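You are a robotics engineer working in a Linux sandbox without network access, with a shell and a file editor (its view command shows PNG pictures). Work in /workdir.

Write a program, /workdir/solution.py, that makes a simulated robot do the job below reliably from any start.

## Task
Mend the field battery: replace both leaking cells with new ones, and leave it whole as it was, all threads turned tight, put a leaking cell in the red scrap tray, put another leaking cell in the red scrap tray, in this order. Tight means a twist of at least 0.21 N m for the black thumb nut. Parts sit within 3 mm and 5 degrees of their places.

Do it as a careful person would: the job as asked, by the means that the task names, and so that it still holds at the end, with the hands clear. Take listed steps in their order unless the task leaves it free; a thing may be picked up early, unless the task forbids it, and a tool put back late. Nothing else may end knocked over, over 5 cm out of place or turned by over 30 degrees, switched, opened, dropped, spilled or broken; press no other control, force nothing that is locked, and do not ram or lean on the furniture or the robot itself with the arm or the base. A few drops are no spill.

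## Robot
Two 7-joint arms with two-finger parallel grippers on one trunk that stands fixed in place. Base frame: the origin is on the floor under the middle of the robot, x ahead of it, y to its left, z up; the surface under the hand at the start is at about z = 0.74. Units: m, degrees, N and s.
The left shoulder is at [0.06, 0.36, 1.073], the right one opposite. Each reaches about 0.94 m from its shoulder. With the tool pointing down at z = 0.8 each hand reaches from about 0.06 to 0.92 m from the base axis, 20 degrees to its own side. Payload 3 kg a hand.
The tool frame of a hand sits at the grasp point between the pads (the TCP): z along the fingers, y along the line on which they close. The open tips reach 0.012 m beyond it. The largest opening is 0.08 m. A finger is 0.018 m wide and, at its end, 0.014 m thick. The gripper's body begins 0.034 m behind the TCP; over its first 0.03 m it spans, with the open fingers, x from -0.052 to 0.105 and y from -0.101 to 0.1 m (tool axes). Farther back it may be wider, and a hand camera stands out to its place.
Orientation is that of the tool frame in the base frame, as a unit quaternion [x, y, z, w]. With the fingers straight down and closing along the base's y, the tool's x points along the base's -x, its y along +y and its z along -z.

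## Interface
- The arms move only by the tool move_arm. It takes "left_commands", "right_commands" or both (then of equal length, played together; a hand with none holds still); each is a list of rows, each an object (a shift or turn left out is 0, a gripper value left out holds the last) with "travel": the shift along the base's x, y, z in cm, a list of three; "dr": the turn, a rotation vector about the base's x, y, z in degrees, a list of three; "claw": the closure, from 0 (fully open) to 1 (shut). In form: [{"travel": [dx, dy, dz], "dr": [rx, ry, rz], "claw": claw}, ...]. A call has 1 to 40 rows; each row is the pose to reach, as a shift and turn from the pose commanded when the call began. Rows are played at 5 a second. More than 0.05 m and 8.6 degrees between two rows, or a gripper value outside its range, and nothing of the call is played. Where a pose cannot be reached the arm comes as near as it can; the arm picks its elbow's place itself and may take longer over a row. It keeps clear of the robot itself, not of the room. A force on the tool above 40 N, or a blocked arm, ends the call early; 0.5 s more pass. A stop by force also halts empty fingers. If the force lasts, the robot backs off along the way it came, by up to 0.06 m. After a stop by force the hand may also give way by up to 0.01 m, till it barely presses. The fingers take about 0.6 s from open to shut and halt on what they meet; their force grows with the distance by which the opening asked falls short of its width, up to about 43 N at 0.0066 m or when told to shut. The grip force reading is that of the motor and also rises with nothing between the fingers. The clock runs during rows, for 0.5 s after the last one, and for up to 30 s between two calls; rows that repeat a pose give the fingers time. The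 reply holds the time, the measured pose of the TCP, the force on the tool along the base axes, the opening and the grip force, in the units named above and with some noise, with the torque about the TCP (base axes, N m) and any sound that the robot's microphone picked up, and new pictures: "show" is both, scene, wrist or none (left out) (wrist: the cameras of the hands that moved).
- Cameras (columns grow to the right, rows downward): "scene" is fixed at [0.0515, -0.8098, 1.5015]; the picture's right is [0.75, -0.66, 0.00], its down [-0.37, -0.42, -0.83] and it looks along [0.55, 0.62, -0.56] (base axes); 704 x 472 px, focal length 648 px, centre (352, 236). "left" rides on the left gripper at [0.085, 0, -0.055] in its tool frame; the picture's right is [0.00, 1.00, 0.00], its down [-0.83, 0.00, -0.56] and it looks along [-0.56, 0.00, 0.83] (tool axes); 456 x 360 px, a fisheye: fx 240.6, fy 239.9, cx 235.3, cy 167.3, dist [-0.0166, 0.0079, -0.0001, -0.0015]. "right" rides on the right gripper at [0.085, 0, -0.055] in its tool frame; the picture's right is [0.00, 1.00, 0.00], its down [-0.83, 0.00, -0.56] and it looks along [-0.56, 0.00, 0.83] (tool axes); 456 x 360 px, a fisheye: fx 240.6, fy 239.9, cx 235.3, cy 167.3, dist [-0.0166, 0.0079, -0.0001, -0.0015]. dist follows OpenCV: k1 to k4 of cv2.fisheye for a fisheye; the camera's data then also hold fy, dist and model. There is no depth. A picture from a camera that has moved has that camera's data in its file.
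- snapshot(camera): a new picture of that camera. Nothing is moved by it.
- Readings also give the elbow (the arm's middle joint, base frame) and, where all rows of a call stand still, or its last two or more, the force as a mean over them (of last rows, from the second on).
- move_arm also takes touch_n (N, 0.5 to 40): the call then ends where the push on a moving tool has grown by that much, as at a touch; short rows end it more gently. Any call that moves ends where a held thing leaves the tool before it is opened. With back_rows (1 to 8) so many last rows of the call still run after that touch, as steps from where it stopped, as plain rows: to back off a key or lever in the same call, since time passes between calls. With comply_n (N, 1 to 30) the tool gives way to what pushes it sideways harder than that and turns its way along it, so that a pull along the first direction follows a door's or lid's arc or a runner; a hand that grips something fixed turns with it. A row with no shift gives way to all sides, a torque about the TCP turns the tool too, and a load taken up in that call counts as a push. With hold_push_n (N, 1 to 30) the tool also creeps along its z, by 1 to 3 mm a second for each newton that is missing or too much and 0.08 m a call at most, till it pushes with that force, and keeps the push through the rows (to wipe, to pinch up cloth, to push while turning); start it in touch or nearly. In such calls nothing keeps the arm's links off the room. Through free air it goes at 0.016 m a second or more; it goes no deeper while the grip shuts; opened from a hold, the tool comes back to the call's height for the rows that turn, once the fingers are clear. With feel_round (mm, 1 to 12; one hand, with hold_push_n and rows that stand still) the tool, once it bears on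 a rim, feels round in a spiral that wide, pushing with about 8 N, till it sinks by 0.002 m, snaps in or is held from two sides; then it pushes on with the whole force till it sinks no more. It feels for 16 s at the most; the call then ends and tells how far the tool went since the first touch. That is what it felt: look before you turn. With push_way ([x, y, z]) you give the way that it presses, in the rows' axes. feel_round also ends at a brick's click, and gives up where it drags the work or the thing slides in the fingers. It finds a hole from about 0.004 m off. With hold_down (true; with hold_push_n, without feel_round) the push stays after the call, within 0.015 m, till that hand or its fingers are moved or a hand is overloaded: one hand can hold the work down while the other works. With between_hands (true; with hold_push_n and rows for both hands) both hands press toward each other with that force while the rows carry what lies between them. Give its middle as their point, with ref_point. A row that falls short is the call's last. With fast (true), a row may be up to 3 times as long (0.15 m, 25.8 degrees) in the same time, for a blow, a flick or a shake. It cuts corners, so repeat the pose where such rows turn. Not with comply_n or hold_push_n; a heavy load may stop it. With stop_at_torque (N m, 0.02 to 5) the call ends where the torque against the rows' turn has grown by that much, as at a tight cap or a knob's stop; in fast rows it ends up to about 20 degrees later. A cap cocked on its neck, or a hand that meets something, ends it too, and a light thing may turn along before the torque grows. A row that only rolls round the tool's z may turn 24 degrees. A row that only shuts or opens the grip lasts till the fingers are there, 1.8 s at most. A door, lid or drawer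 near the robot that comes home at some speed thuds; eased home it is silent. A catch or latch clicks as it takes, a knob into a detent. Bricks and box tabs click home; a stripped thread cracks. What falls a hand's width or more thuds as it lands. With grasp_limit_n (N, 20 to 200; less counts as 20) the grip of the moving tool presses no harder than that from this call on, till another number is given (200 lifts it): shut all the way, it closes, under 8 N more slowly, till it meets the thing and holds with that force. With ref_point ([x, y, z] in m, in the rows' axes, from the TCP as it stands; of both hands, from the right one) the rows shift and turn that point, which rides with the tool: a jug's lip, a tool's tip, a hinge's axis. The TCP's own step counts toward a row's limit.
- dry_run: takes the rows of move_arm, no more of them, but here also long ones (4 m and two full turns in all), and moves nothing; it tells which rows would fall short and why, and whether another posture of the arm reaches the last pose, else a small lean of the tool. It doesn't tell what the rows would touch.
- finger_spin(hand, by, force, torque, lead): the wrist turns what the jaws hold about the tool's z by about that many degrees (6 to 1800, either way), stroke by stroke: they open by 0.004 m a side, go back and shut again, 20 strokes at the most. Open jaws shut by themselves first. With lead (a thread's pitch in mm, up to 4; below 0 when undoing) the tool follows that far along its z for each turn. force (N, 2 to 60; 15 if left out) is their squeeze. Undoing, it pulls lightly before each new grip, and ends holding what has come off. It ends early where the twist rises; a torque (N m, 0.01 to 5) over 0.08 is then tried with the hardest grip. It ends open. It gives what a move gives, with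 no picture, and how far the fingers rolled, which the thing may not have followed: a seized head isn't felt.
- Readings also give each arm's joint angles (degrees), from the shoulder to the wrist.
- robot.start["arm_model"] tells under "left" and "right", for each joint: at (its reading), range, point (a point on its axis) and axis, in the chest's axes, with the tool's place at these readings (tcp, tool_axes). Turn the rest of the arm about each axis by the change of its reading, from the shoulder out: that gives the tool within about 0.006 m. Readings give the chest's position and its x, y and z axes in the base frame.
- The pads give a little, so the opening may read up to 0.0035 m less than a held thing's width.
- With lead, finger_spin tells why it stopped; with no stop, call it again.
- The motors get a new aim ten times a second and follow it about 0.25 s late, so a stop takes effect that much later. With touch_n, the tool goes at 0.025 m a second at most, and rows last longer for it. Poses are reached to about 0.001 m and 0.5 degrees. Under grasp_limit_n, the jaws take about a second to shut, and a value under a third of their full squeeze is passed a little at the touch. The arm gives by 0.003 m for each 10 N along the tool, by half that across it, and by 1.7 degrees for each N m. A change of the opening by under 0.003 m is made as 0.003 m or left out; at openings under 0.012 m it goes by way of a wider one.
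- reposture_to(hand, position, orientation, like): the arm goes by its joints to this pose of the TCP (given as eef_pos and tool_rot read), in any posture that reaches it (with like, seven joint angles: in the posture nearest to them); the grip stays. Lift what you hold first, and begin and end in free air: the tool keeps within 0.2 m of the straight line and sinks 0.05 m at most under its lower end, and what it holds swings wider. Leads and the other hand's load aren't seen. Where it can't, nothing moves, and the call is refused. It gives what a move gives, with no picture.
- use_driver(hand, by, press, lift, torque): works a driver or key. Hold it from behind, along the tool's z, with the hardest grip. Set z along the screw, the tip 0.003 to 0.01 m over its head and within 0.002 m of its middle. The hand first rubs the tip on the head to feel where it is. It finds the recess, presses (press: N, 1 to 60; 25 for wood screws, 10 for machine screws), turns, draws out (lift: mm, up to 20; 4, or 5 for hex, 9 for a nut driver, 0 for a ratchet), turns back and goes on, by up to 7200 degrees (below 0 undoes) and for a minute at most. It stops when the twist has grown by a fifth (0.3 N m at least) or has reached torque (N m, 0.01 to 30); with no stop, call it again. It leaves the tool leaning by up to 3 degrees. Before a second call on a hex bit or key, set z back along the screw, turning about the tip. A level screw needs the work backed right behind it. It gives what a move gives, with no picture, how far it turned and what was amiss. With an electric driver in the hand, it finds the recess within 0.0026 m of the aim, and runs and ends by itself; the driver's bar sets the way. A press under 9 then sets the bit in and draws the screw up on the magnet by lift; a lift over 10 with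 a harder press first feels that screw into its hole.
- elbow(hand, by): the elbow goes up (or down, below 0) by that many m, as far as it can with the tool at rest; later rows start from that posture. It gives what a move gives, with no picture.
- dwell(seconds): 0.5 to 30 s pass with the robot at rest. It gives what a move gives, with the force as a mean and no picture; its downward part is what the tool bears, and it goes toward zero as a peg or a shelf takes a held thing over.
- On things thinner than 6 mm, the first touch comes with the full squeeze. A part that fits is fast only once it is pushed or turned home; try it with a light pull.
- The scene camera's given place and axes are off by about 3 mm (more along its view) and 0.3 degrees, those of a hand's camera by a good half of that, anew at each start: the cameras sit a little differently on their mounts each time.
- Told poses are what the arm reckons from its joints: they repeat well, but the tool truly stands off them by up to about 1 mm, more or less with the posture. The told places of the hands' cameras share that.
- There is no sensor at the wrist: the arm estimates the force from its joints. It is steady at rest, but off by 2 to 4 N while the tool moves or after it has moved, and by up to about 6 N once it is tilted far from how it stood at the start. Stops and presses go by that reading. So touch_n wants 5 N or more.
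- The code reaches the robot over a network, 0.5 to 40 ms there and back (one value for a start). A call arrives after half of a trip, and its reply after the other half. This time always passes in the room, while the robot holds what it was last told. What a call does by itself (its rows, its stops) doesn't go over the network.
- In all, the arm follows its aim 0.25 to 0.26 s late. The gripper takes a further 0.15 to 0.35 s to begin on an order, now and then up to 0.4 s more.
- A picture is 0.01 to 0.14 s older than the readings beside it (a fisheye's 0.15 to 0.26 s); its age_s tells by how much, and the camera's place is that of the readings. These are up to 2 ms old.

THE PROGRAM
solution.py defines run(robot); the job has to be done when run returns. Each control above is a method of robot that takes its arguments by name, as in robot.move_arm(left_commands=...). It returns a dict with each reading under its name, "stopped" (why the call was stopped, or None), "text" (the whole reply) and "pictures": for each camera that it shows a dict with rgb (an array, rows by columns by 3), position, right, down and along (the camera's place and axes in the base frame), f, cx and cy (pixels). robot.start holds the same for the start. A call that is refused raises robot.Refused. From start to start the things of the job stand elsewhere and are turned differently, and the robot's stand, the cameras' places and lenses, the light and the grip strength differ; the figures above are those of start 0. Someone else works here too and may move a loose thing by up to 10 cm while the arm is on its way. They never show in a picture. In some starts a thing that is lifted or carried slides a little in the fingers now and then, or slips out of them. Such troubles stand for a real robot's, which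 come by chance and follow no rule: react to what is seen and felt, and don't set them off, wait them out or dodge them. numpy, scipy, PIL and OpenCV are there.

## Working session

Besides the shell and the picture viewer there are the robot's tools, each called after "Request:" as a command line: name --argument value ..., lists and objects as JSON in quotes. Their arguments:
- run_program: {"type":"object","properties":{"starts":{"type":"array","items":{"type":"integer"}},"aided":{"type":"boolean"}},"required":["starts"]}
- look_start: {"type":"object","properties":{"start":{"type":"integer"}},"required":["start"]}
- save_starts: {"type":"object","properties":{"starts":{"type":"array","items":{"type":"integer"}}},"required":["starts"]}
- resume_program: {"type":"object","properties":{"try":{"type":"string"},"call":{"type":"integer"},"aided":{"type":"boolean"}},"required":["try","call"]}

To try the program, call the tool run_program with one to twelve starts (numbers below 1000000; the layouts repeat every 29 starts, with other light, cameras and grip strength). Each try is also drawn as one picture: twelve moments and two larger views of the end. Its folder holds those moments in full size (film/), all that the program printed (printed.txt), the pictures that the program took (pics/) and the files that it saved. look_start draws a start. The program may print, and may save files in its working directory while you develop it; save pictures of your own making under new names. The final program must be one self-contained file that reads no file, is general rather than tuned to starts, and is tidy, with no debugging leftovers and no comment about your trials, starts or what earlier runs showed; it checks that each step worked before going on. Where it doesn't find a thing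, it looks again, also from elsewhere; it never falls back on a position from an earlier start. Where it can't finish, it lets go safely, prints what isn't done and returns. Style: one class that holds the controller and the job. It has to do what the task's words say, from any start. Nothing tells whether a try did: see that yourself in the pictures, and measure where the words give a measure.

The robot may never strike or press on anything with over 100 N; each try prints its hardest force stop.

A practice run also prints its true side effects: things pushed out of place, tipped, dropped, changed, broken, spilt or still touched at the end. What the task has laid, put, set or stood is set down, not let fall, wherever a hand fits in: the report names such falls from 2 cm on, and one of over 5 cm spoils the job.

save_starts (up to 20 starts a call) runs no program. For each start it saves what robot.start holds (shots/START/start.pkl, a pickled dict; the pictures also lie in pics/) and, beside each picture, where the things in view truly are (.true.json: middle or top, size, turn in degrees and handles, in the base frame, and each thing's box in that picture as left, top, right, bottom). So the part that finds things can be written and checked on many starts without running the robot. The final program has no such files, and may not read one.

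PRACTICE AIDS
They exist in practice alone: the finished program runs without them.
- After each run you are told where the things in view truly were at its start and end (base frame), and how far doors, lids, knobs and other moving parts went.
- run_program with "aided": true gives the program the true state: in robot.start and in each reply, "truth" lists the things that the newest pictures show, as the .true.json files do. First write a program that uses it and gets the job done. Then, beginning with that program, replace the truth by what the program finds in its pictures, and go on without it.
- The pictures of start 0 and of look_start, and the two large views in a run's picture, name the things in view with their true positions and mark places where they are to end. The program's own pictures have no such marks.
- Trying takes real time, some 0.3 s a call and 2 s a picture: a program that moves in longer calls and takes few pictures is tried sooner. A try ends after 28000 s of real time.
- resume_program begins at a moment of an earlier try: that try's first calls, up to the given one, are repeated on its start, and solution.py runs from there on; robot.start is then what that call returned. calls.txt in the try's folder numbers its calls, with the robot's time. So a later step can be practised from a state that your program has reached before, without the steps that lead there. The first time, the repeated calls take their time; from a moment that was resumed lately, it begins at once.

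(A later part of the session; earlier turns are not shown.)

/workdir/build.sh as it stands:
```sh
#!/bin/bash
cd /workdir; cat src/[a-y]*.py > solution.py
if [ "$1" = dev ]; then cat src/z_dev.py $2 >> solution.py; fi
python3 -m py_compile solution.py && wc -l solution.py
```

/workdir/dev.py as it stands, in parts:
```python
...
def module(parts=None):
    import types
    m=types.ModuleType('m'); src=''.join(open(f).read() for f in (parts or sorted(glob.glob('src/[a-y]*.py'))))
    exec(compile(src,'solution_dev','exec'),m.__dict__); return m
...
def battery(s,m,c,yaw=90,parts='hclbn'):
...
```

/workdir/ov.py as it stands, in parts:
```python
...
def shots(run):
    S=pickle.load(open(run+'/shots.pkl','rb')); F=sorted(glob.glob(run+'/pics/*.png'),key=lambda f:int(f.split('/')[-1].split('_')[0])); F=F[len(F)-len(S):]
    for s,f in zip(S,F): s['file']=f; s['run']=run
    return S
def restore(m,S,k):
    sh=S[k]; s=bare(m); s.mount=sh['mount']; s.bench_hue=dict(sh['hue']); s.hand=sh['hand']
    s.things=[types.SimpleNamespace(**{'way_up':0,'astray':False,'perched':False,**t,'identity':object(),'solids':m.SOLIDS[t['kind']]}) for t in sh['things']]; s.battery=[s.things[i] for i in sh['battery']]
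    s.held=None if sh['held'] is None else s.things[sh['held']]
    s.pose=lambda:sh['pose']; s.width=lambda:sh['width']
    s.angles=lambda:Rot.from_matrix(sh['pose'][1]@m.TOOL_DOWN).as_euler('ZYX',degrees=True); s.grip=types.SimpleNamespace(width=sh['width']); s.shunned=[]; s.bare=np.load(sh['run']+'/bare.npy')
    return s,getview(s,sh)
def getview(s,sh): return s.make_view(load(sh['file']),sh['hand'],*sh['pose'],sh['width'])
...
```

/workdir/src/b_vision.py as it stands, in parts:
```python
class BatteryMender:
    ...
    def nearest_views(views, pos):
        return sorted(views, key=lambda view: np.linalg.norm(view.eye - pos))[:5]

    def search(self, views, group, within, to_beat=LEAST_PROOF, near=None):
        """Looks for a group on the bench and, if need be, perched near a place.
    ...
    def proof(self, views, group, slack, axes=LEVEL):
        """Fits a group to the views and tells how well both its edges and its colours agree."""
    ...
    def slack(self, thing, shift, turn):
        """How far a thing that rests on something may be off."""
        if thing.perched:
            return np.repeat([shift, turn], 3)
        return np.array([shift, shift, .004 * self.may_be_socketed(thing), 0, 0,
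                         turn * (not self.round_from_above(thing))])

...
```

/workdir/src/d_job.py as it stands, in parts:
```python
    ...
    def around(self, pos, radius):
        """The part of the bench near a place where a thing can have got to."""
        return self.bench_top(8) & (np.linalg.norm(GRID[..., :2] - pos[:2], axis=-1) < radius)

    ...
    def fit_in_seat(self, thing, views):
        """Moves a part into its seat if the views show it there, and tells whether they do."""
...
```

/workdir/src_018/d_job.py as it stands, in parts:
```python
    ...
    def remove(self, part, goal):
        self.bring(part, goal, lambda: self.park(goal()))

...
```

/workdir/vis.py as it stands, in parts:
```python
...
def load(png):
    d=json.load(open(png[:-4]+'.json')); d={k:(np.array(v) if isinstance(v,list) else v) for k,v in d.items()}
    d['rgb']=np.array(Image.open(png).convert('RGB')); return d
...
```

```bash
cd /workdir; sed -n 1,330p src/d_job.py
```

```text
    # ------------------------------------------------------------------ keeping the model true

    def survey(self, outlooks):
        """Pictures of the whole bench, from both hands if they are free."""
        views = []
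        for hand in [self.hand] if self.held else sorted(SIDES, key=lambda hand: hand != self.hand):
            self.use(hand)
            if not self.held:
                self.open_to(OPEN)
            for x, y, z, pitch in outlooks:
                self.travel((x, SIDES[hand] * y, z), (0, pitch, 0))
                views.append(self.look())
        self.map_bench(views)
        return views

    def inspect(self, pos):
        """Pictures of a place from all sides."""
        self.use(self.nearest_hand(pos))
        self.open_to(OPEN)
        views = []
        for yaw in sorted(self.yaws(0, 90, 330), reverse=bool(self.angles()[0] > WRIST_MIDDLE[self.hand])):
            above = np.array([*pos[:2], BENCH + .19]) - self.yawed(yaw) @ (.02, 0, 0)
            if self.can_reach(above, np.array([yaw, 0, 0])):
                self.travel(above, (yaw, 0, 0))
                views.append(self.look())
        return views

    def find(self, groups, views, within=None, near=None):
        """Finds each group in the views, or else in further ones from other places."""
        looked_further = False
        for group in groups:
            while not self.search(views, group, self.bench_top() if within is None else within, near=near):
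                if looked_further:
                    raise RuntimeError(f"the {group[0].kind} is nowhere to be seen")
                views, looked_further = views + self.survey(MORE_OUTLOOKS), True
            self.things += [thing for thing in group if thing not in self.things]
        return views

    def around(self, pos, radius):
        """The part of the bench near a place where a thing can have got to."""
        return self.bench_top(8) & (np.linalg.norm(GRID[..., :2] - pos[:2], axis=-1) < radius)

    def confirm(self, views, group):
        """Fits a group where it should be; in doubt, also looks for a better fit nearby in the newest view."""
        lead = group[0]
        pos, rot = lead.pos, lead.rot
        proof = self.proof(views, group, self.slack(lead, .004, 3))
        if proof > SURE_PROOF and (lead.perched or not lead.astray):
            return
        if proof < LEAST_PROOF:
            self.put(group, pos, rot)
        to_beat = max(proof + .08, LEAST_PROOF)
        if not self.search(views[-1:], group, self.around(pos, .16), to_beat) and proof < LEAST_PROOF:
            lead.astray = True
            raise RuntimeError(f"the {lead.kind} is not where it was")

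    def check_battery(self, view, *parts):
        """Fits the battery as a whole, then the given parts, which have some play, one by one."""
        self.confirm([view], self.battery)
        for part in parts:
            if self.proof([view], [part], self.slack(part, .001, .7)) < LEAST_PROOF:
                raise RuntimeError(f"the {part.kind} is not in its place")

    def note_grip(self, thing, width):
        self.held, self.grip = thing, self.grip_on(thing, self.surface(thing, .004)[0], *self.pose(), width)

    def check_grip(self, view):
        """Measures how the held thing sits in the fingers, for it may have slid or swung."""
        thing, axes = self.held, self.yawed(self.angles()[0])
        pos, rot, fits = thing.pos, thing.rot, []
        for swing, slid in product((0, 3), (0, .004, .008, .012)):
            self.put([thing], pos - slid * UP, rot)
            proof = self.proof([view], [thing], np.array([.0003, .0003, .003, 0, swing, .2]), axes)
            fits.append((proof - 5 * slid - .02 * swing, thing.pos, thing.rot))
        proof, thing.pos, thing.rot = max(fits, key=lambda fit: fit[0])
        self.note_grip(thing, self.grip.width)
        return proof

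    def recover(self, thing):
        """After a trouble: frees the hand and finds out where everything is now."""
        scene = thing.pos
        if self.held:
            self.rise()
            self.park(scene)
        self.open_to(max(self.width(), PARTS[thing.kind].width + .016))
        self.rise()
        views = self.inspect(scene) + self.survey(OUTLOOKS)
        if thing in self.battery:
            self.battery.remove(thing)
        self.things.remove(thing)
        try:
            for group in [self.battery] + [[other] for other in self.things if other not in self.battery]:
                lead, pos, rot = group[0], group[0].pos, group[0].rot
                if self.proof(self.nearest_views(views, pos), group, self.slack(lead, .003, 3)) < LEAST_PROOF:
                    self.put(group, pos, rot)
                    self.search(views, group, self.around(pos, .16), SURE_PROOF)
        finally:
            self.things.append(thing)
        self.locate(thing, views)
        if not self.parts("bar") and abs((scene - self.battery[0].pos) @ self.battery[0].rot[:, 1]) < .1:
            for link in self.parts("link"):
                if link is not thing and not self.locate(link, views):
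                    self.knocked_off.append(link)

    def locate(self, part, views):
        """Finds a part that may have fallen, and tells whether it is in its place on the battery."""
        if part in self.battery:
            self.battery.remove(part)
        seated = self.fit_in_seat(part, views)
        part.astray = not seated
        if seated:
            self.battery.append(part)
        else:
            self.find([[part]], views, self.around(part.pos, .6), near=part.pos)
        return seated

    def fit_in_seat(self, thing, views):
        """Moves a part into its seat if the views show it there, and tells whether they do."""
        if thing.seat is None or any(part.seat == thing.seat and PARTS[part.kind] is PARTS[thing.kind]
                                     for part in self.battery[1:]):
            return False
        pos, rot, place = thing.pos, thing.rot, self.seat_place(thing)
        if np.linalg.norm((pos - place)[:2]) < .06:
            thing.perched, fits = True, []
            for lower in (0, .0075) if thing.kind == "nut" else (0,):
                self.put([thing], place - lower * UP, self.battery[0].rot @ (LEVEL if rot[2, 2] > 0 else FLIPPED))
                proof = self.proof(self.nearest_views(views, place), [thing], self.slack(thing, .002, 2))
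                fits.append((proof, thing.pos, thing.rot))
            proof, thing.pos, thing.rot = max(fits, key=lambda fit: fit[0])
            if LEAST_PROOF < proof < GOOD_PROOF:
                self.search(views, [thing], self.around(place, .06), proof - PERCHED_DOUBT / 2, near=place)
            off = thing.pos - place
            if proof > .4 and max(np.linalg.norm(off[:2]), off[2]) < .003 and abs(thing.rot[2, 2]) > .997:
                self.settle(thing, BENCH)
                thing.pos, thing.perched = place + min(off[2], 0) * UP * (thing.kind == "nut"), False
                return True
        self.put([thing], pos, rot)
        return False

    # ------------------------------------------------------------------ taking and putting

    def stays(self, thing, views, limit):
        """Fits a thing to the views, and tells whether it lies about as it was thought to."""
        pos, rot = thing.pos, thing.rot
        if thing in self.battery:
            self.check_battery(views[-1], thing)
        else:
            self.confirm(views, [thing])
        turned = 0 if self.round_from_above(thing) else np.linalg.norm(thing.rot[:, 0] - rot[:, 0])
        return np.linalg.norm(thing.pos - pos) < limit and max(turned, np.linalg.norm(thing.rot[:, 2] - rot[:, 2])) < .25

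    def overlook(self, bar):
        """Finds the bar in a picture that shows both its ends, which those from close by do not."""
        yaw = min(self.yaws(self.heading(bar.rot[:, 1]), 180), key=abs)
        self.travel(np.array([*bar.pos[:2], BENCH + .2]), (yaw, 0, 0))
        bar.astray = True
        self.confirm([self.look()], [bar])

    def drag(self, bar):
        """Hooks the fingertips into two of the bar's holes and draws it away from what it lies beside."""
        obstacles = self.obstacles(bar)
        offsets = obstacles[obstacles[:, 2] > BENCH + .03] - bar.pos
        way = -bar.rot[:, 1] * np.sign(offsets[np.linalg.norm(offsets, axis=1).argmin()] @ bar.rot[:, 1])
        angles, opening = np.array([self.yaws(self.heading(-way), 360, 360)[0], -22, 0]), LINKS[-1] - .014
        middle = bar.pos + .005 * way - self.tool(angles) @ GRIPPER_CORNERS[-1]
        tcp = max((middle + bar.rot[:, 0] * hole / 2 for hole in LINKS[::2]),
                  key=lambda tcp: self.clearance(obstacles, tcp, angles, opening))
        self.travel(tcp, angles)
        self.open_to(opening)
        self.go(tcp + .012 * UP, angles, touch=8)
        self.lift(-.016, touch=6, pace=.0015)
        self.go(self.pose()[0] + .08 * way, touch=20)
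        self.lift(.02)
        bar.pos = bar.pos + .08 * way

    def shove(self, thing, start, way, angles):
        self.travel(start, angles)
        self.open_to(0)
        if not self.go(start, angles, touch=8):
            self.go(start + .09 * way, touch=10)
            thing.pos = thing.pos + .07 * way
        self.lift(.04, touch=10)

    def make_room(self, thing):
        """Moves a thing that lies too close to others for the fingers, if there is a way to."""
        if thing.kind == "bar" and thing.pos[2] < BENCH + .009:
            self.drag(thing)
        elif self.failed_grasps and thing.pos[2] < BENCH + .035 and (stroke := self.choose_shove(thing)):
            self.shove(thing, *stroke)
        else:
            return
        raise RuntimeError(f"the {thing.kind} had to be moved clear first")

    def reach(self, thing):
        """Brings the open fingers round a thing, after a look from above and another from close by."""
        def approach(above):
            self.failed_grasps = failed + [grasp.angles]
            turn = 0 if self.round_from_above(thing) else self.heading((thing.rot @ rot.T)[:, 0])
            goal = thing.pos + self.yawed(turn) @ (grasp.tcp - pos) + above * UP
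            angles = grasp.angles + (turn, 0, 0)
            if above:
                self.go(np.array([*goal[:2], self.pose()[0][2]]), angles)
            if self.go(goal, angles, touch=8) and self.pose()[0][2] > goal[2] + .004:
                raise RuntimeError(f"something is in the way to the {thing.kind}")

        failed = self.failed_grasps
        if thing.kind == "bar" and thing not in self.battery:
            self.overlook(thing)
        for _ in range(5):
            self.failed_grasps = failed
            self.rise()
            grasp, pos, rot = self.choose_grasp(thing), thing.pos, thing.rot
            if grasp.gap < .002 and thing not in self.battery:
                self.make_room(thing)
            self.travel(grasp.tcp + .06 * UP, grasp.angles)
            self.open_to(grasp.opening)
            views = [self.look()]
            if self.stays(thing, views, .012):
                approach(.028)
                if self.stays(thing, views + [self.look()], .006):
                    break
        else:
            raise RuntimeError(f"the {thing.kind} keeps moving")
        approach(0)
        return grasp

    def take(self, thing):
        grasp = self.reach(thing)
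        if thing.kind == "nut" and thing in self.battery:
            self.unscrew(thing)
        self.shut()
        self.hold(thing, grasp.width)

    def hold(self, thing, width):
        """Checks that the shut fingers hold the thing, notes how, and lifts it."""
        if abs(self.width() - width) > .004:
            raise RuntimeError(f"the fingers missed the {thing.kind}")
        tcp, tool = self.pose()
        closing = tool[:, 1] @ thing.rot
        if abs(closing[2]) > .7 or thing.kind in ("link", "bar") and width == PARTS[thing.kind].width:
            squared = np.round(closing / np.abs(closing).max() * .51)
        else:
            squared = closing * (1, 1, 0)
        thing.rot = thing.rot @ Rotation.align_vectors([closing], [squared])[0].as_matrix()
        thing.pos = thing.pos - tool[:, 1] * ((thing.pos - tcp) @ tool[:, 1])
        self.proof([self.look()], [thing], np.array([.0005, .0003, .0005, 0, 0, .3]), self.yawed(self.angles()[0]))
        thing.astray = thing.perched = False
        self.failed_grasps = []
        self.note_grip(thing, width)
        if thing in self.battery:
            self.battery.remove(thing)
        if self.lift(PARTS[thing.kind].sink + .004, touch=25):
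            raise RuntimeError(f"the {thing.kind} does not come free")
        self.rise()

    def let_go(self):
        """Opens the fingers, draws the hand up and takes a picture of what it left."""
        self.open_to(self.grip.width + .016)
        self.lift(.03)
        return self.look()

    def set_down(self, spot, yaw):
        """Lowers the held thing till it rests on a level surface at a spot, and lets go."""
        thing, (tcp, angles) = self.held, self.landing_pose(spot, yaw)
        touched = self.go(tcp + .008 * UP, angles, touch=8) or self.lift(-.022, touch=6, pace=.0015)
        if not touched or self.pose()[0][2] > tcp[2] + .015:
            self.shunned.append(spot[None])
            raise RuntimeError(f"the {thing.kind} does not come to rest where it should")
        thing.astray = self.grip.tilt > 10
        self.settle(thing, spot[2])
        self.confirm([self.let_go()], [thing])

    def settle(self, thing, floor):
        """Notes that a thing comes to rest on a level surface in the way that is nearest to how it is held."""
        rest, height, _ = min(RESTS[thing.kind], key=lambda rest: abs(rest[0][2, 2] - thing.rot[2, 2]))
        flat = 2 if abs(rest[2, 2]) < .5 else 0
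        thing.rot = self.yawed(self.heading(thing.rot[:, flat]) - self.heading(rest[:, flat])) @ rest
        thing.pos = np.array([*thing.pos[:2], floor + height])

    def park(self, goal):
        spot, yaw = self.parking_spot(goal)
        self.travel(*self.landing_pose(spot, yaw))
        self.check_grip(self.look())
        self.set_down(spot, yaw)

    def seat_place(self, thing):
        """Where a part belongs; a link belongs midway over its two cells."""
        holder = self.battery[0]
        place = holder.pos + holder.rot @ (thing.seat, 0, PARTS[thing.kind].seat)
        cells = [t.pos for t in self.battery if "cell" in t.kind and abs(t.seat - thing.seat) < .03]
        if thing.kind == "link":
            place[:2] = np.mean(cells + [place], 0)[:2]
        return place

    def seat(self):
        """Puts the held part in its place on the battery."""
        thing = self.held
        part, across = PARTS[thing.kind], self.battery[0].rot[:, 1]
        aside = -.07 * across * np.sign(across[0]) * (thing.kind == "bar")    # the bar hides what is right below it

        def aim(above, off=0, turn=0):
            yaw = self.across_battery() + turn
            if thing.kind in ("link", "bar"):
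                yaw -= (self.heading(thing.rot[:, 0]) - self.angles()[0] + 90) % 180 - 90
            return self.carrying_pose(self.seat_place(thing) + above * UP + off, yaw)

        def check():
            view = self.look()
            self.check_grip(view)
            self.check_battery(view)
            if not self.grip.ready:
                raise RuntimeError(f"the {thing.kind} has swung in the fingers")

        def gap():
            return thing.pos[2] - self.seat_place(thing)[2]

        self.travel(*aim(0, aside))
        check()
        self.travel(*aim(0, aside))
        for attempt, (along, sideways, turn) in enumerate(NUDGES * (thing.kind == "bar")):
            if self.go(*aim(part.sink + .006, aside), touch=8) and gap() > part.sink + .012:
                raise RuntimeError(f"something is in the way of the {thing.kind}")
            check()
            self.go(*aim(part.sink + .005, self.battery[0].rot @ (along, sideways, 0), turn), touch=8)
            self.lift(-part.sink - .01, touch=6, pace=.002)
            if gap() > .0025 and attempt and thing.kind != "bar":
                self.play([{}] * 3, hold_push_n=8, feel_round=3)
            if gap() < .0025:
                break
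            self.lift(part.sink + .006 - gap())
```

```bash
cd /workdir; sed -n 330,640p src/d_job.py
```

```text
            self.lift(part.sink + .006 - gap())
        else:
            raise RuntimeError(f"the {thing.kind} does not go into its place")
        self.settle(thing, BENCH)
        thing.pos = self.seat_place(thing)
        self.battery.append(thing)
        self.check_battery(self.let_go(), thing)

    def scrap(self, tray):
        """Looks at the tray from beside it, and stands the held cell in it, clear of its walls and contents."""
        thing = self.held
        for _ in range(3):
            was, away = tray.pos, self.heading(thing.pos - tray.pos)
            yaw = min(self.yaws(away + 90, 180), key=lambda yaw: abs(yaw - self.angles()[0]))
            self.travel(tray.pos + self.yawed(away) @ (.11, 0, .16), (yaw, 0, 0))
            view = self.look()
            self.check_grip(view)
            self.confirm([view], [tray])
            if np.linalg.norm(tray.pos - was) < .02:
                break
        inside = [t.pos for t in self.things if t.kind == "leaking cell" and t is not thing and self.in_tray(t, tray)]
        spots = [tray.pos + tray.rot @ (x, 0, TRAY_FLOOR) for x in (-.027, .027)]
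        spot = max(spots, key=lambda spot: min([np.linalg.norm(spot - pos) for pos in inside], default=1))
        yaw = self.landing_yaw(spot, self.yaws(), self.obstacles(thing), -.004)
        if yaw is None:
            raise RuntimeError("there is no room for the hand over the tray")
        self.travel(self.pose()[0], self.landing_pose(spot, yaw)[1])
        self.go(*self.landing_pose(spot + .08 * UP, yaw))
        self.set_down(spot, yaw)
        if not self.in_tray(thing, tray):
            raise RuntimeError("the leaking cell is not in the tray")

    @staticmethod
    def in_tray(thing, tray):
        return bool((np.abs((thing.pos - tray.pos) @ tray.rot) < (.052, .042, .03)).all())

    def persist(self, thing, step):
        """Repeats a step till it is done with a thing. After each trouble it finds out where everything is."""
        troubled = False
        for _ in range(12):
            try:
                if troubled:
                    self.recover(thing)
                troubled = False
                if step():
                    return
            except RuntimeError as trouble:
                print(f"Trouble: {trouble}.")
                troubled = True
        raise TimeoutError(f"the {thing.kind} could not be put in place")

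    def bring(self, thing, goal, deliver=None):
        """Takes a thing and delivers it, or else parks it upright on its way to where goal tells.

        It is parked first if it has fallen over, if it lies where only the other hand reaches,
        or if its fall has knocked a link off the battery.
        """
        def step():
            hand = self.nearest_hand(thing.pos, goal())
            direct = max(self.stretch(hand, thing.pos), self.stretch(hand, goal())) < REACH
            self.use(hand if direct else self.nearest_hand(thing.pos))
            self.take(thing)
            if deliver and direct and self.grip.ready and not self.knocked_off:
                deliver()
                return True
            self.park(goal())
            while self.knocked_off:
                self.install(self.knocked_off.pop())
            return not deliver and abs(thing.rot[2, 2]) > .9

        self.persist(thing, step)

    def install(self, part):
        def deliver():
            self.seat()
            if part.kind == "nut":
                self.run_down(part)

        self.bring(part, lambda: self.seat_place(part), deliver)

    # ------------------------------------------------------------------ the thumb nuts

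    def stroke(self, nut, way, force):
        """Turns a nut by one stroke of the wrist: way is 1 to undo it, -1 to do it up."""
        self.wind_back(nut, way)
        self.shut(force)
        if abs(self.width() - PARTS["nut"].width) > .004:
            raise RuntimeError("the fingers missed the nut")
        rise = way * STROKE / 360 * THREAD_PITCH
        self.twist(way * STROKE, rise)
        nut.pos = nut.pos + rise * UP

    def wind_back(self, nut, way):
        """Brings the open fingers round the nut to where a stroke begins."""
        if self.width() < PARTS["nut"].width + .008:
            self.open_to(PARTS["nut"].width + .012)
        yaw = WRIST_MIDDLE[self.hand] - way * STROKE / 2
        self.twist(yaw - self.angles()[0])
        self.go(nut.pos + PARTS["nut"].grasp * UP, np.array([yaw, 0, 0]))

    def unscrew(self, nut):
        """Spins a nut up its stud till it is off the thread and between the fingers."""
        top = self.seat_place(nut)[2]
        while nut.pos[2] < top - .0005:
            self.stroke(nut, 1, FULL_GRIP)
        for _ in range(2):
            self.wind_back(nut, 0)
            self.receive(self.ask("finger_spin", hand=self.hand, by=-720, force=25, lead=-1000 * THREAD_PITCH))
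            if "come off" in (self.state["stopped"] or ""):
                nut.pos = self.pose()[0] - PARTS["nut"].grasp * UP
                return
        self.wind_back(nut, 0)      # a nut that only rested on the thread gives no such sign
        proof = self.proof([self.look()], [nut], np.array([.0005, .0005, .003, 0, 0, 0]))
        if proof < SURE_PROOF or nut.pos[2] < top - .002:
            raise RuntimeError("the nut does not come off its stud")

    def twist_felt(self):
        """Turns a nut on in short steps, till the fingers slip on it if it is home, and returns the peak twist."""
        self.shut()
        twists = []
        for _ in range(8):
            self.twist(-20)
            twists.append(self.torque())
        return float(np.mean(sorted(twists)[-3:]))

    def travel_left(self, nut):
        return nut.pos[2] - self.battery[0].pos[2] - NUT_HOME

    def run_down(self, nut):
        """Spins a nut down till it is just short of the bar. Running freely, it gives the torque reading's zero."""
        torques = []
        self.go(nut.pos + PARTS["nut"].grasp * UP, touch=8)
        while self.travel_left(nut) > STROKE / 360 * THREAD_PITCH:
            self.stroke(nut, -1, 20)
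            torques.append(self.torque())
        self.idling[nut.seat] = self.hand, np.median(torques)
        self.check_battery(self.let_go(), nut)

    def tighten(self, nut):
        """Turns a nut that has been run down till it has twice borne the full twist."""
        if nut not in self.battery or self.travel_left(nut) > .003:
            self.install(nut)
        hand, zero = self.idling[nut.seat]
        self.use(hand)
        self.reach(nut)
        twists = np.zeros(0)
        while len(twists) < 9 and np.sum(twists > TIGHT) < 2:
            self.wind_back(nut, -1)
            twists = np.append(twists, self.twist_felt() - zero)
        nut.pos, self.failed_grasps = nut.pos - self.travel_left(nut) * UP, []
        self.check_battery(self.let_go(), nut)
        if np.sum(twists > TIGHT) < 2:
            raise RuntimeError(f"a nut bears only {np.median(twists):.2f} N m")
        print(f"A nut is tight at {twists[-1]:.2f} N m.")
        return True

    # ------------------------------------------------------------------ the job

    def model_battery(self):
        """The whole battery, not yet placed."""
        parts = [self.thing("holder", (0, 0, 0))]
        for kind, seats in (("new cell", POCKETS), ("link", LINKS), ("bar", (0,)), ("nut", STUDS)):
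            for seat in seats:
                parts.append(self.thing(kind, (seat, 0, NUT_HOME if kind == "nut" else PARTS[kind].seat)))
                parts[-1].seat = seat
        return parts

    def calibrate(self):
        """Measures where the hand's camera truly sits, from views of the battery with the wrist turned."""
        side, holder = SIDES[self.hand], self.battery[0]
        for _ in range(3):
            outward, views = holder.rot[:, 0] * side * np.sign(holder.rot[1, 0]), []
            for out, height, turn in ((.03, .19, 0), (.11, .135, 0), (.1, .145, 90), (.08, .145, 180)):
                self.travel(holder.pos + out * outward + height * UP, (-side * turn, 0, 0))
                views.append(self.look())
            if self.fit_mount(views) > .65:
                return
            self.mount[self.hand] = np.zeros(6)
            self.find([self.battery], self.survey(OUTLOOKS))
        raise RuntimeError(f"the {self.hand} camera's pictures do not agree with each other")

    def fit_mount(self, views):
        """Fits the camera's place and the battery together, from several first guesses. Tells how well."""
        holder, others = self.battery[0], [thing for thing in self.things if thing not in self.battery]
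        pos, rot, fits = holder.pos, holder.rot, []
        for x, y in product((0, -.003, .003), repeat=2):
            self.mount[self.hand] = np.array([x, y, 0, 0, 0, 0], float)
            self.put(self.battery, pos + views[0].tool @ (x, y, 0) / 2, rot)
            for view in views:
                self.aim(view)
            share = self.refine(views, self.battery, others, self.slack(holder, .004, 2), mount=True,
                                reaches=(12, 10, 8, 6, 4, 3, 2.5, 2, 2))
            fits.append((share, self.mount[self.hand], holder.pos, holder.rot))
        share, self.mount[self.hand], *pose = max(fits, key=lambda fit: fit[0])
        self.put(self.battery, *pose)
        return share

    def read_cells(self):
        """Tells from the front which cells leak, and by the rings round the pockets which way up each goes."""
        holder = self.battery[0]
        self.travel(holder.pos + (-.05, 0, .135), (0, 0, 0))
        view = self.look()
        self.check_battery(view)
        angle = np.radians(np.arange(0, 360, 6))
        circle = np.c_[np.cos(angle), np.sin(angle), np.zeros(len(angle))]

        def warm(points):
            colours = self.colours_at(view, points[self.in_sight(view, points, self.things)])
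            return np.sum(colours & WARM > 0) > np.sum(colours & BLUE > 0)

        for cell in self.parts("new cell"):
            foot = np.array([*cell.pos[:2], holder.pos[2]])
            cell.rot = LEVEL if warm(foot + .0205 * circle + .0325 * UP) else FLIPPED
            if warm(np.concatenate([foot + .0165 * circle + z * UP for z in (.037, .041, .045)])):
                cell.kind, cell.solids = "leaking cell", SOLIDS["leaking cell"]

    def parts(self, kind):
        return [thing for thing in self.battery if thing.kind == kind]

    def take_stock(self):
        """Finds the battery, the tray and the spare cells. Returns the spares."""
        for hand in SIDES:
            self.hand = hand
            self.retire()
        self.battery = self.model_battery()
        self.tray, *spares = (self.thing(kind, (0, 0, 0)) for kind in ("tray", "new cell", "new cell"))
        self.find([self.battery, [self.tray]] + [[spare] for spare in spares], self.survey(OUTLOOKS))
        self.read_cells()
        for hand in sorted(SIDES, key=lambda hand: hand != self.hand):
            self.use(hand)
            self.calibrate()
        return spares

    def mend(self, spares):
        """Opens the battery, swaps the leaking cells and closes it again. Returns the leaking cells."""
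        leaking, whole = self.parts("leaking cell"), len(self.battery)
        if len(leaking) != len(spares):
            raise RuntimeError(f"{len(leaking)} cells seem to leak, not {len(spares)}")
        nuts = sorted(self.parts("nut"), key=lambda nut: self.nearest_hand(nut.pos) != self.hand)
        covers = self.parts("bar") + [link for link in self.parts("link")
                                      if any(abs(cell.seat - link.seat) < .03 for cell in leaking)]
        ways_up = [np.sign(cell.rot[2, 2]) for cell in leaking]
        for part in nuts + covers:
            self.bring(part, lambda: self.seat_place(part))
        for cell in leaking:
            self.bring(cell, lambda: self.tray.pos)
        for cell, way_up in zip(leaking, ways_up):
            spare = max(spares, key=lambda spare: spare.rot[2, 2] * way_up)
            spares.remove(spare)
            spare.seat, spare.way_up = cell.seat, way_up
            self.install(spare)
        for part in covers[::-1]:
            self.install(part)
        nuts.sort(key=lambda nut: self.nearest_hand(self.seat_place(nut)) != self.hand)
        for nut in nuts:
            self.install(nut)
        for nut in nuts[::-1]:      # only now, for a nut tightened by itself tips the bar
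            self.persist(nut, lambda: self.tighten(nut))
        if len(self.battery) != whole or self.parts("leaking cell"):
            raise RuntimeError("the battery is not whole")
        return leaking

    def stand_down(self):
        """Sets down whatever is held, opens the fingers and takes the hand clear."""
        for _ in range(3):
            try:
                if self.held:
                    self.rise()
                    self.park(self.held.pos)
                self.open_to(self.width() + .016)
                self.retire()
                return
            except RuntimeError as trouble:
                print(f"Trouble: {trouble}.")

    def run(self):
        to_do = ["mend the battery", "put a leaking cell in the tray", "put another leaking cell in the tray"]
        try:
            leaking = self.mend(self.take_stock())
            to_do.pop(0)
            for cell in leaking:
                self.bring(cell, lambda: self.tray.pos, lambda: self.scrap(self.tray))
                to_do.pop(0)
        except Exception as trouble:
            print(f"Giving up: {trouble}.")
        self.stand_down()
        print(f"Not done: {'; '.join(to_do)}." if to_do else "The battery is mended, both cells are in the tray.")


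def run(robot):
    BatteryMender(robot).run()
```

```bash
cd /workdir; cat t15.py; cat src/z_dev.py; cat x_drop.py; cat lg.sh
```

```text
# bench for locate(): every recovery in the given runs.  python3 t15.py list | python3 t15.py run [perched|all] [part]
from ov import *
import sys,time
m=module()
N={"new cell": "blue dry cell", "leaking cell": "leaking cell", "nut": "black thumb nut", "link": "yellow cell link","bar": "clamp bar"}
def cen(o): return o.pos+o.rot[:,2]*.0115*(o.kind=='link')
def case(run,a,b):
    S=shots(run); s,_=restore(m,S,b); return S,s
if sys.argv[1]=='list':
    C=[]
    for run in sorted(glob.glob('runs/02[2-5]_start*')+glob.glob('runs/03[6]_start*')+glob.glob('runs/04[1-9]_start*')):
        try: L=open(run+'/log.txt').read().split('\n'); S=shots(run)
        except Exception: continue
        for i,l in enumerate(L):
            w=l.split()
            if len(w)>2 and w[1]=='recover':
                looks=[]
                for x in L[i+1:]:
                    if ' look #' in x: looks.append(int(x.split('#')[1]))
                    elif not (' move ' in x or ' dry ' in x): break
                if len(looks)<6: continue
                kind=next(k for k in N if l.split('recover ')[1].startswith(k))
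                try: s,_=restore(m,S,looks[-1])
                except Exception as e: continue
                ts=[k for k,t in enumerate(s.things) if t.kind==kind and t.astray]
                if len(ts)!=1: continue
                t=s.things[ts[0]]
                T=[x for k in looks[::-1] for x in S[k]['truth'] or [] if x['name']==N[kind] and 'centre' in x and all(np.linalg.norm(cen(o)-x['centre'])>.012 for o in s.things if o.kind==kind and o is not t)]
                if not T or T[0]['centre'][2]<.7: continue
                c,tilt=T[0]['centre'],T[0]['tilt']
                if any(r==run and np.linalg.norm(np.array(c)-c2)<.003 for r,_,_,_,_,c2,_,_ in C): continue
                plain=c[2]<{'bar':.757,'nut':.757,'link':.762}.get(kind,.7725) and min(abs(tilt-x) for x in (0,90,180)+((120,149) if kind=='link' else ()))<3
                C.append((run,kind,ts[0],looks[0],looks[-1],c,tilt,plain))
    pickle.dump(C,open('cases.pkl','wb')); print(len(C),sum(not c[-1] for c in C))
else:
    C=pickle.load(open('cases.pkl','rb')); C=[c for c in C if sys.argv[2]=='all' or c[-1]==(sys.argv[2]=='plain')]
    if len(sys.argv)>3: C=C[int(sys.argv[3])::2]
    bad=0;t0=time.time()
    for run,kind,k,a,b,c,tilt,plain in C:
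        S,s=case(run,a,b); V=[getview(s,S[j]) for j in range(a,b+1)]; t=s.things[k]; s.held=None
        if t in s.battery: s.battery.remove(t)
        s.things.remove(t); s.proof(s.nearest_views(V,s.battery[0].pos),s.battery,s.slack(s.battery[0],.003,3)); s.things.append(t)
        seated=s.fit_in_seat(t,V); ok=seated or s.search(V,[t],s.around(t.pos,.6),near=t.pos)
        e=np.linalg.norm(cen(t)-c)*1000; p=s.proof(s.nearest_views(V,t.pos),[t],np.zeros(6)); tl=np.degrees(np.arccos(np.clip(t.rot[2,2],-1,1)))
        dt=abs(tl-tilt) if kind in('nut','link','new cell') else min(abs(tl-tilt),abs(180-tl-tilt))
        good=ok and e<5 and dt<12; bad+=not good
        if not good or 'v' in sys.argv[2:]: print(run[5:],kind,a,b,c,tilt,'seated'*seated,ok,f'e{e:.0f} tilt {tl:.0f} p{p:.2f}',flush=True)
    print(len(C),'bad',bad,round(time.time()-t0))


# ---- development logging (not part of the final program) ----
import pickle, copy, traceback, time


class Dev(BatteryMender):
    NAMES = {"new cell": "blue dry cell", "leaking cell": "leaking cell", "nut": "black thumb nut", "link": "yellow cell link",
             "bar": "clamp bar", "tray": "red scrap tray", "holder": "clamp bar"}

    def __init__(self, robot):
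        super().__init__(robot)
        self.log = open("log.txt", "w"); self.n = 0; self.truth = None; self.shots = []; self.quiet = 0
        dev = self

        class Spy:
            Refused = robot.Refused
            start = robot.start

            def __getattr__(s, name):
                def call(**kw):
                    r = getattr(robot, name)(**kw)
                    dev.n += 1
                    if name == "snapshot":
                        dev.truth = r.get("truth")
                    elif name == "dry_run":
                        if "short" in r["text"]: dev.say("  dry " + r["text"][:150])
                    else:
                        extra = [x for x in r["text"].split("\n") if not x.startswith(("t:", "left_", "right_", "chest", "left joints", "right joints", "stops so far"))]
                        h = dev.hand
                        opt = {k: v for k, v in kw.items() if not k.endswith("commands") and k != "hand"}
                        rows = kw.get(h + "_commands", [{}])
                        ang = np.round(Rotation.from_matrix(Rotation.from_quat(r[h + "_tool_rot"]).as_matrix() @ TOOL_DOWN).as_euler("ZYX", degrees=True), 1).tolist()
                        dev.say(f"  {name[:4]} {h[0]} t{r['t']} {len(rows)}r {np.round(rows[-1].get('travel', []), 2).tolist()} {rows[-1].get('claw', '')} {opt or ''} -> {r[h + '_eef_pos']} {ang} F{r[h + '_wrist_force']} T{r[h + '_ft_torque'][2]} w{r[h + '_grip_width']} j7 {r[h + '_joint angles'][6]} {extra or ''}")
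                    return r
                return call
        self.robot = Spy()

    def say(self, text):
        self.log.write(f"{self.n} {text}\n"); self.log.flush()

    def err(self, t):
        T = [x for x in self.truth or [] if x["name"] == self.NAMES[t.kind] and "centre" in x]
        if not T or t.kind == "holder": return ""
        c = t.pos + t.rot[:, 2] * (.0115 if t.kind == "link" else 0)
        x = min(T, key=lambda x: np.linalg.norm(x["centre"] - c))
        return f"err {np.round((c - x['centre']) * 1000, 1).tolist()} tilt {x['tilt']}"

    def look(self):
        v = super().look()
        self.shots.append(dict(n=self.n, hand=self.hand, pose=self.pose(), width=self.width(), things=copy.deepcopy(self.things), truth=self.truth,
                               battery=[self.things.index(t) for t in self.battery if t in self.things], held=self.things.index(self.held) if self.held in self.things else None,
                               mount=copy.deepcopy(self.mount), hue=dict(self.bench_hue), position=v.told["position"], t=self.state["t"]))
        self.say(f"  look #{len(self.shots) - 1}")
        return v

    def proof(self, views, group, slack, axes=LEVEL):
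        was = group[0].pos
        p = super().proof(views, group, slack, axes)
        if not self.quiet:
            t = group[0]
            self.say(f"  fit {t.kind} {p:.2f} at {np.round(t.pos, 4).tolist()} h{self.heading(t.rot[:, 0]):.1f} up {t.rot[2, 2]:.1f} moved {np.round((t.pos - was) * 1000, 1).tolist()} {self.err(t)}")
        return p

    def search(self, views, group, *a, **k):
        self.quiet += 1; t0 = time.process_time()
        ok = super().search(views, group, *a, **k)
        t = group[0]; was = t.pos, t.rot
        p = self.proof(self.nearest_views(views, t.pos), group, np.zeros(6)); self.put(group, *was)
        self.quiet -= 1
        self.say(f"search {t.kind} {ok} {p:.2f} {'PERCHED ' * t.perched}{np.round(t.pos, 4).tolist()} up {t.rot[2, 2]:.2f} {self.err(t)} {time.process_time() - t0:.1f}s")
        return ok

    def fit_in_seat(self, thing, views):
        r = super().fit_in_seat(thing, views)
        self.say(f"seated {thing.kind} {r} {self.err(thing)}")
        return r

    def check_grip(self, view):
        self.quiet += 1
        p = super().check_grip(view)
        self.quiet -= 1
        self.say(f"  grip {self.held.kind} {p:.2f} {np.round(self.grip.pos * 1000, 1).tolist()} pitch {self.grip.pitch:.1f} tilt {self.grip.tilt:.1f} {self.err(self.held)}")
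        return p

    def choose_grasp(self, thing):
        t0 = time.process_time(); g = super().choose_grasp(thing)
        self.say(f"  grasp {np.round((g.tcp - thing.pos) * 1000).tolist()} {np.round(g.angles).tolist()} w{g.width} o{g.opening:.3f} gap {g.gap:.3f} easy {g.easy} merit {g.merit:.3f} {time.process_time() - t0:.1f}s")
        return g

    def run(self):
        try:
            super().run()
        except Exception:
            self.say(traceback.format_exc()); raise
        finally:
            pickle.dump([{**s, "things": [vars(t) for t in s["things"]]} for s in self.shots], open("shots.pkl", "wb"))
            np.save("bare.npy", self.bare)
            print("t", self.state["t"], "cpu", round(time.process_time()))


def _traced(name):
    def method(self, *a, **k):
        self.say(f"{name} {' '.join(getattr(x, 'kind', '') for x in a)} {self.held.kind if self.held else ''} [{self.hand}] t{self.state['t']}")
        try:
            return getattr(BatteryMender, name)(self, *a, **k)
        except RuntimeError as e:
            self.say(f"!! {name}: {e}"); raise
        except Exception:
            self.say(traceback.format_exc()); raise
    return method


for _name in ("take", "park", "seat", "scrap", "tighten", "unscrew", "recover", "calibrate", "run_down", "read_cells", "drag", "shove", "mend", "take_stock"):
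    if hasattr(BatteryMender, _name): setattr(Dev, _name, _traced(_name))


def run(robot):
    Dev(robot).run()


class Dropper(Dev):
    """Practice only: lets go at random while carrying, to exercise the recovery."""
    MEAN = {"nut": 25, "bar": 10, "link": 8, "new cell": 14, "leaking cell": 40}
    KINDS = ("nut", "bar", "link", "new cell", "leaking cell")

    def __init__(self, robot):
        super().__init__(robot)
        self.rng = np.random.default_rng(); self.count = {}

    def play(self, rows, **options):
        t = self.held
        if t and t.kind in self.KINDS and "travel" in rows[0] and len(rows) > 1 and options.get("touch_n") != 6 and self.count.get(id(t), 0) < 3:
            k = int(self.rng.exponential(self.MEAN[t.kind] * (1 if np.linalg.norm((self.pose()[0] - self.battery[0].pos)[:2] * (1, .5)) < .11 else 2.5)) / .25)
            if k < len(rows):
                self.count[id(t)] = self.count.get(id(t), 0) + 1
                rows = [dict(r) for r in rows[:k + 3]]
                rows[k]["claw"] = float(max(0, 1 - (self.grip.width + .005) / OPEN))
                self.state = self.ask("move_arm", **{self.hand + "_commands": rows})
                self.say(f"DROP {t.kind} at {np.round(self.pose()[0] - self.battery[0].pos, 3).tolist()} from battery")
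                return super().play([{"claw": 1.0}])
        return super().play(rows, **options)


def run(robot):
    Dropper(robot).run()
#!/bin/bash
# lg.sh run from to [m]  (m: with moves)
if [ "$4" = m ]; then awk -v a=$2 -v b=$3 '$1>=a && $1<=b' runs/$1/log.txt | sed 's/move //; s/  */ /g; s/, /,/g' | cut -c1-170
else awk -v a=$2 -v b=$3 '$1>=a && $1<=b' runs/$1/log.txt | grep -v "^[0-9]*   \(move\|dry\)" | sed 's/  */ /g; s/, /,/g' | cut -c1-150; fi
```

```bash
cd /workdir; ls runs | tail -30
```

```text
025_start23
025_start24
026_start23
027_start23
028_start19
029_start19
030_start19
031_start19
032_start19
033_start24
034_start24
035_start21
036_start25
036_start26
036_start27
036_start28
036_start30
036_start31
037_start28
038_start28
039_start21
040_start21
041_start32
041_start33
041_start34
041_start35
041_start36
041_start37
041_start38
041_start39
```

```bash
cd /workdir; cat > t16.py <<'E'
from ov import *
import sys,time
m=module()
def cen(o): return o.pos+o.rot[:,2]*.0115*(o.kind=='link')
C=pickle.load(open('cases.pkl','rb'))
want=sys.argv[1:]
for run,kind,k,a,b,c,tilt,plain in C:
    if not any(w in run for w in want) or 'cell' not in kind: continue
    S=shots(run); s,_=restore(m,S,b); V=[getview(s,S[j]) for j in range(a,b+1)]; t=s.things[k]; s.held=None
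    if t in s.battery: s.battery.remove(t)
    s.things.remove(t); s.proof(s.nearest_views(V,s.battery[0].pos),s.battery,s.slack(s.battery[0],.003,3)); s.things.append(t)
    seated=s.fit_in_seat(t,V); ok=seated or s.search(V,[t],s.around(t.pos,.6),near=t.pos)
    e=np.linalg.norm(cen(t)-c)*1000; p=s.proof(s.nearest_views(V,t.pos),[t],np.zeros(6))
    o=min((o for o in s.things if o is not t),key=lambda o:np.linalg.norm(o.pos-t.pos))
    print(run[5:],kind,a,b,c,tilt,seated,ok,f'e{e:.0f} p{p:.2f}',t.perched,np.round(t.pos,3),round(t.rot[2,2],2),'nearest',o.kind,np.round(o.pos,3),round(np.linalg.norm(o.pos-t.pos),3),flush=True)
E
./build.sh dev; python3 t16.py 025_start20 025_start24 036_start28 024_start15
```

```text
1657 solution.py
024_start15 new cell 46 53 [0.779, -0.125, 0.77] 0 False True e57 p0.58 False [ 0.784 -0.181  0.757] -0.0 nearest new cell [ 0.765 -0.136  0.772] 0.051
024_start15 new cell 62 69 [0.6, -0.514, 0.756] 90 False True e2 p0.63 True [ 0.599 -0.514  0.754] -0.0 nearest link [ 0.592 -0.321  0.746] 0.194
025_start20 leaking cell 89 96 [0.363, 0.493, 0.77] 0 False True e2 p0.83 False [0.364 0.494 0.771] 1.0 nearest leaking cell [0.497 0.512 0.77 ] 0.134
025_start20 leaking cell 101 108 [0.329, 0.464, 0.757] 90 False True e3 p0.77 False [0.33  0.467 0.756] 0.0 nearest leaking cell [0.497 0.51  0.77 ] 0.174
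025_start20 new cell 123 130 [0.585, 0.074, 0.778] 0 False True e48 p0.66 True [0.584 0.026 0.779] -1.0 nearest new cell [0.584 0.027 0.778] 0.001
025_start20 leaking cell 176 183 [0.376, 0.601, 0.77] 180 False True e2 p0.77 False [0.378 0.6   0.771] 1.0 nearest tray [0.456 0.348 0.76 ] 0.264
025_start24 leaking cell 58 65 [0.685, -0.023, 0.778] 180 False True e45 p0.73 True [0.681 0.022 0.779] 0.98 nearest leaking cell [0.684 0.023 0.778] 0.004
036_start28 new cell 52 59 [0.69, 0.063, 0.757] 90 False True e134 p0.79 True [ 0.586 -0.018  0.777] -0.99 nearest new cell [ 0.586 -0.022  0.778] 0.005
036_start28 new cell 66 73 [0.737, 0.383, 0.77] 0 False True e1 p0.83 False [0.737 0.382 0.77 ] 1.0 nearest tray [0.518 0.298 0.76 ] 0.235
```

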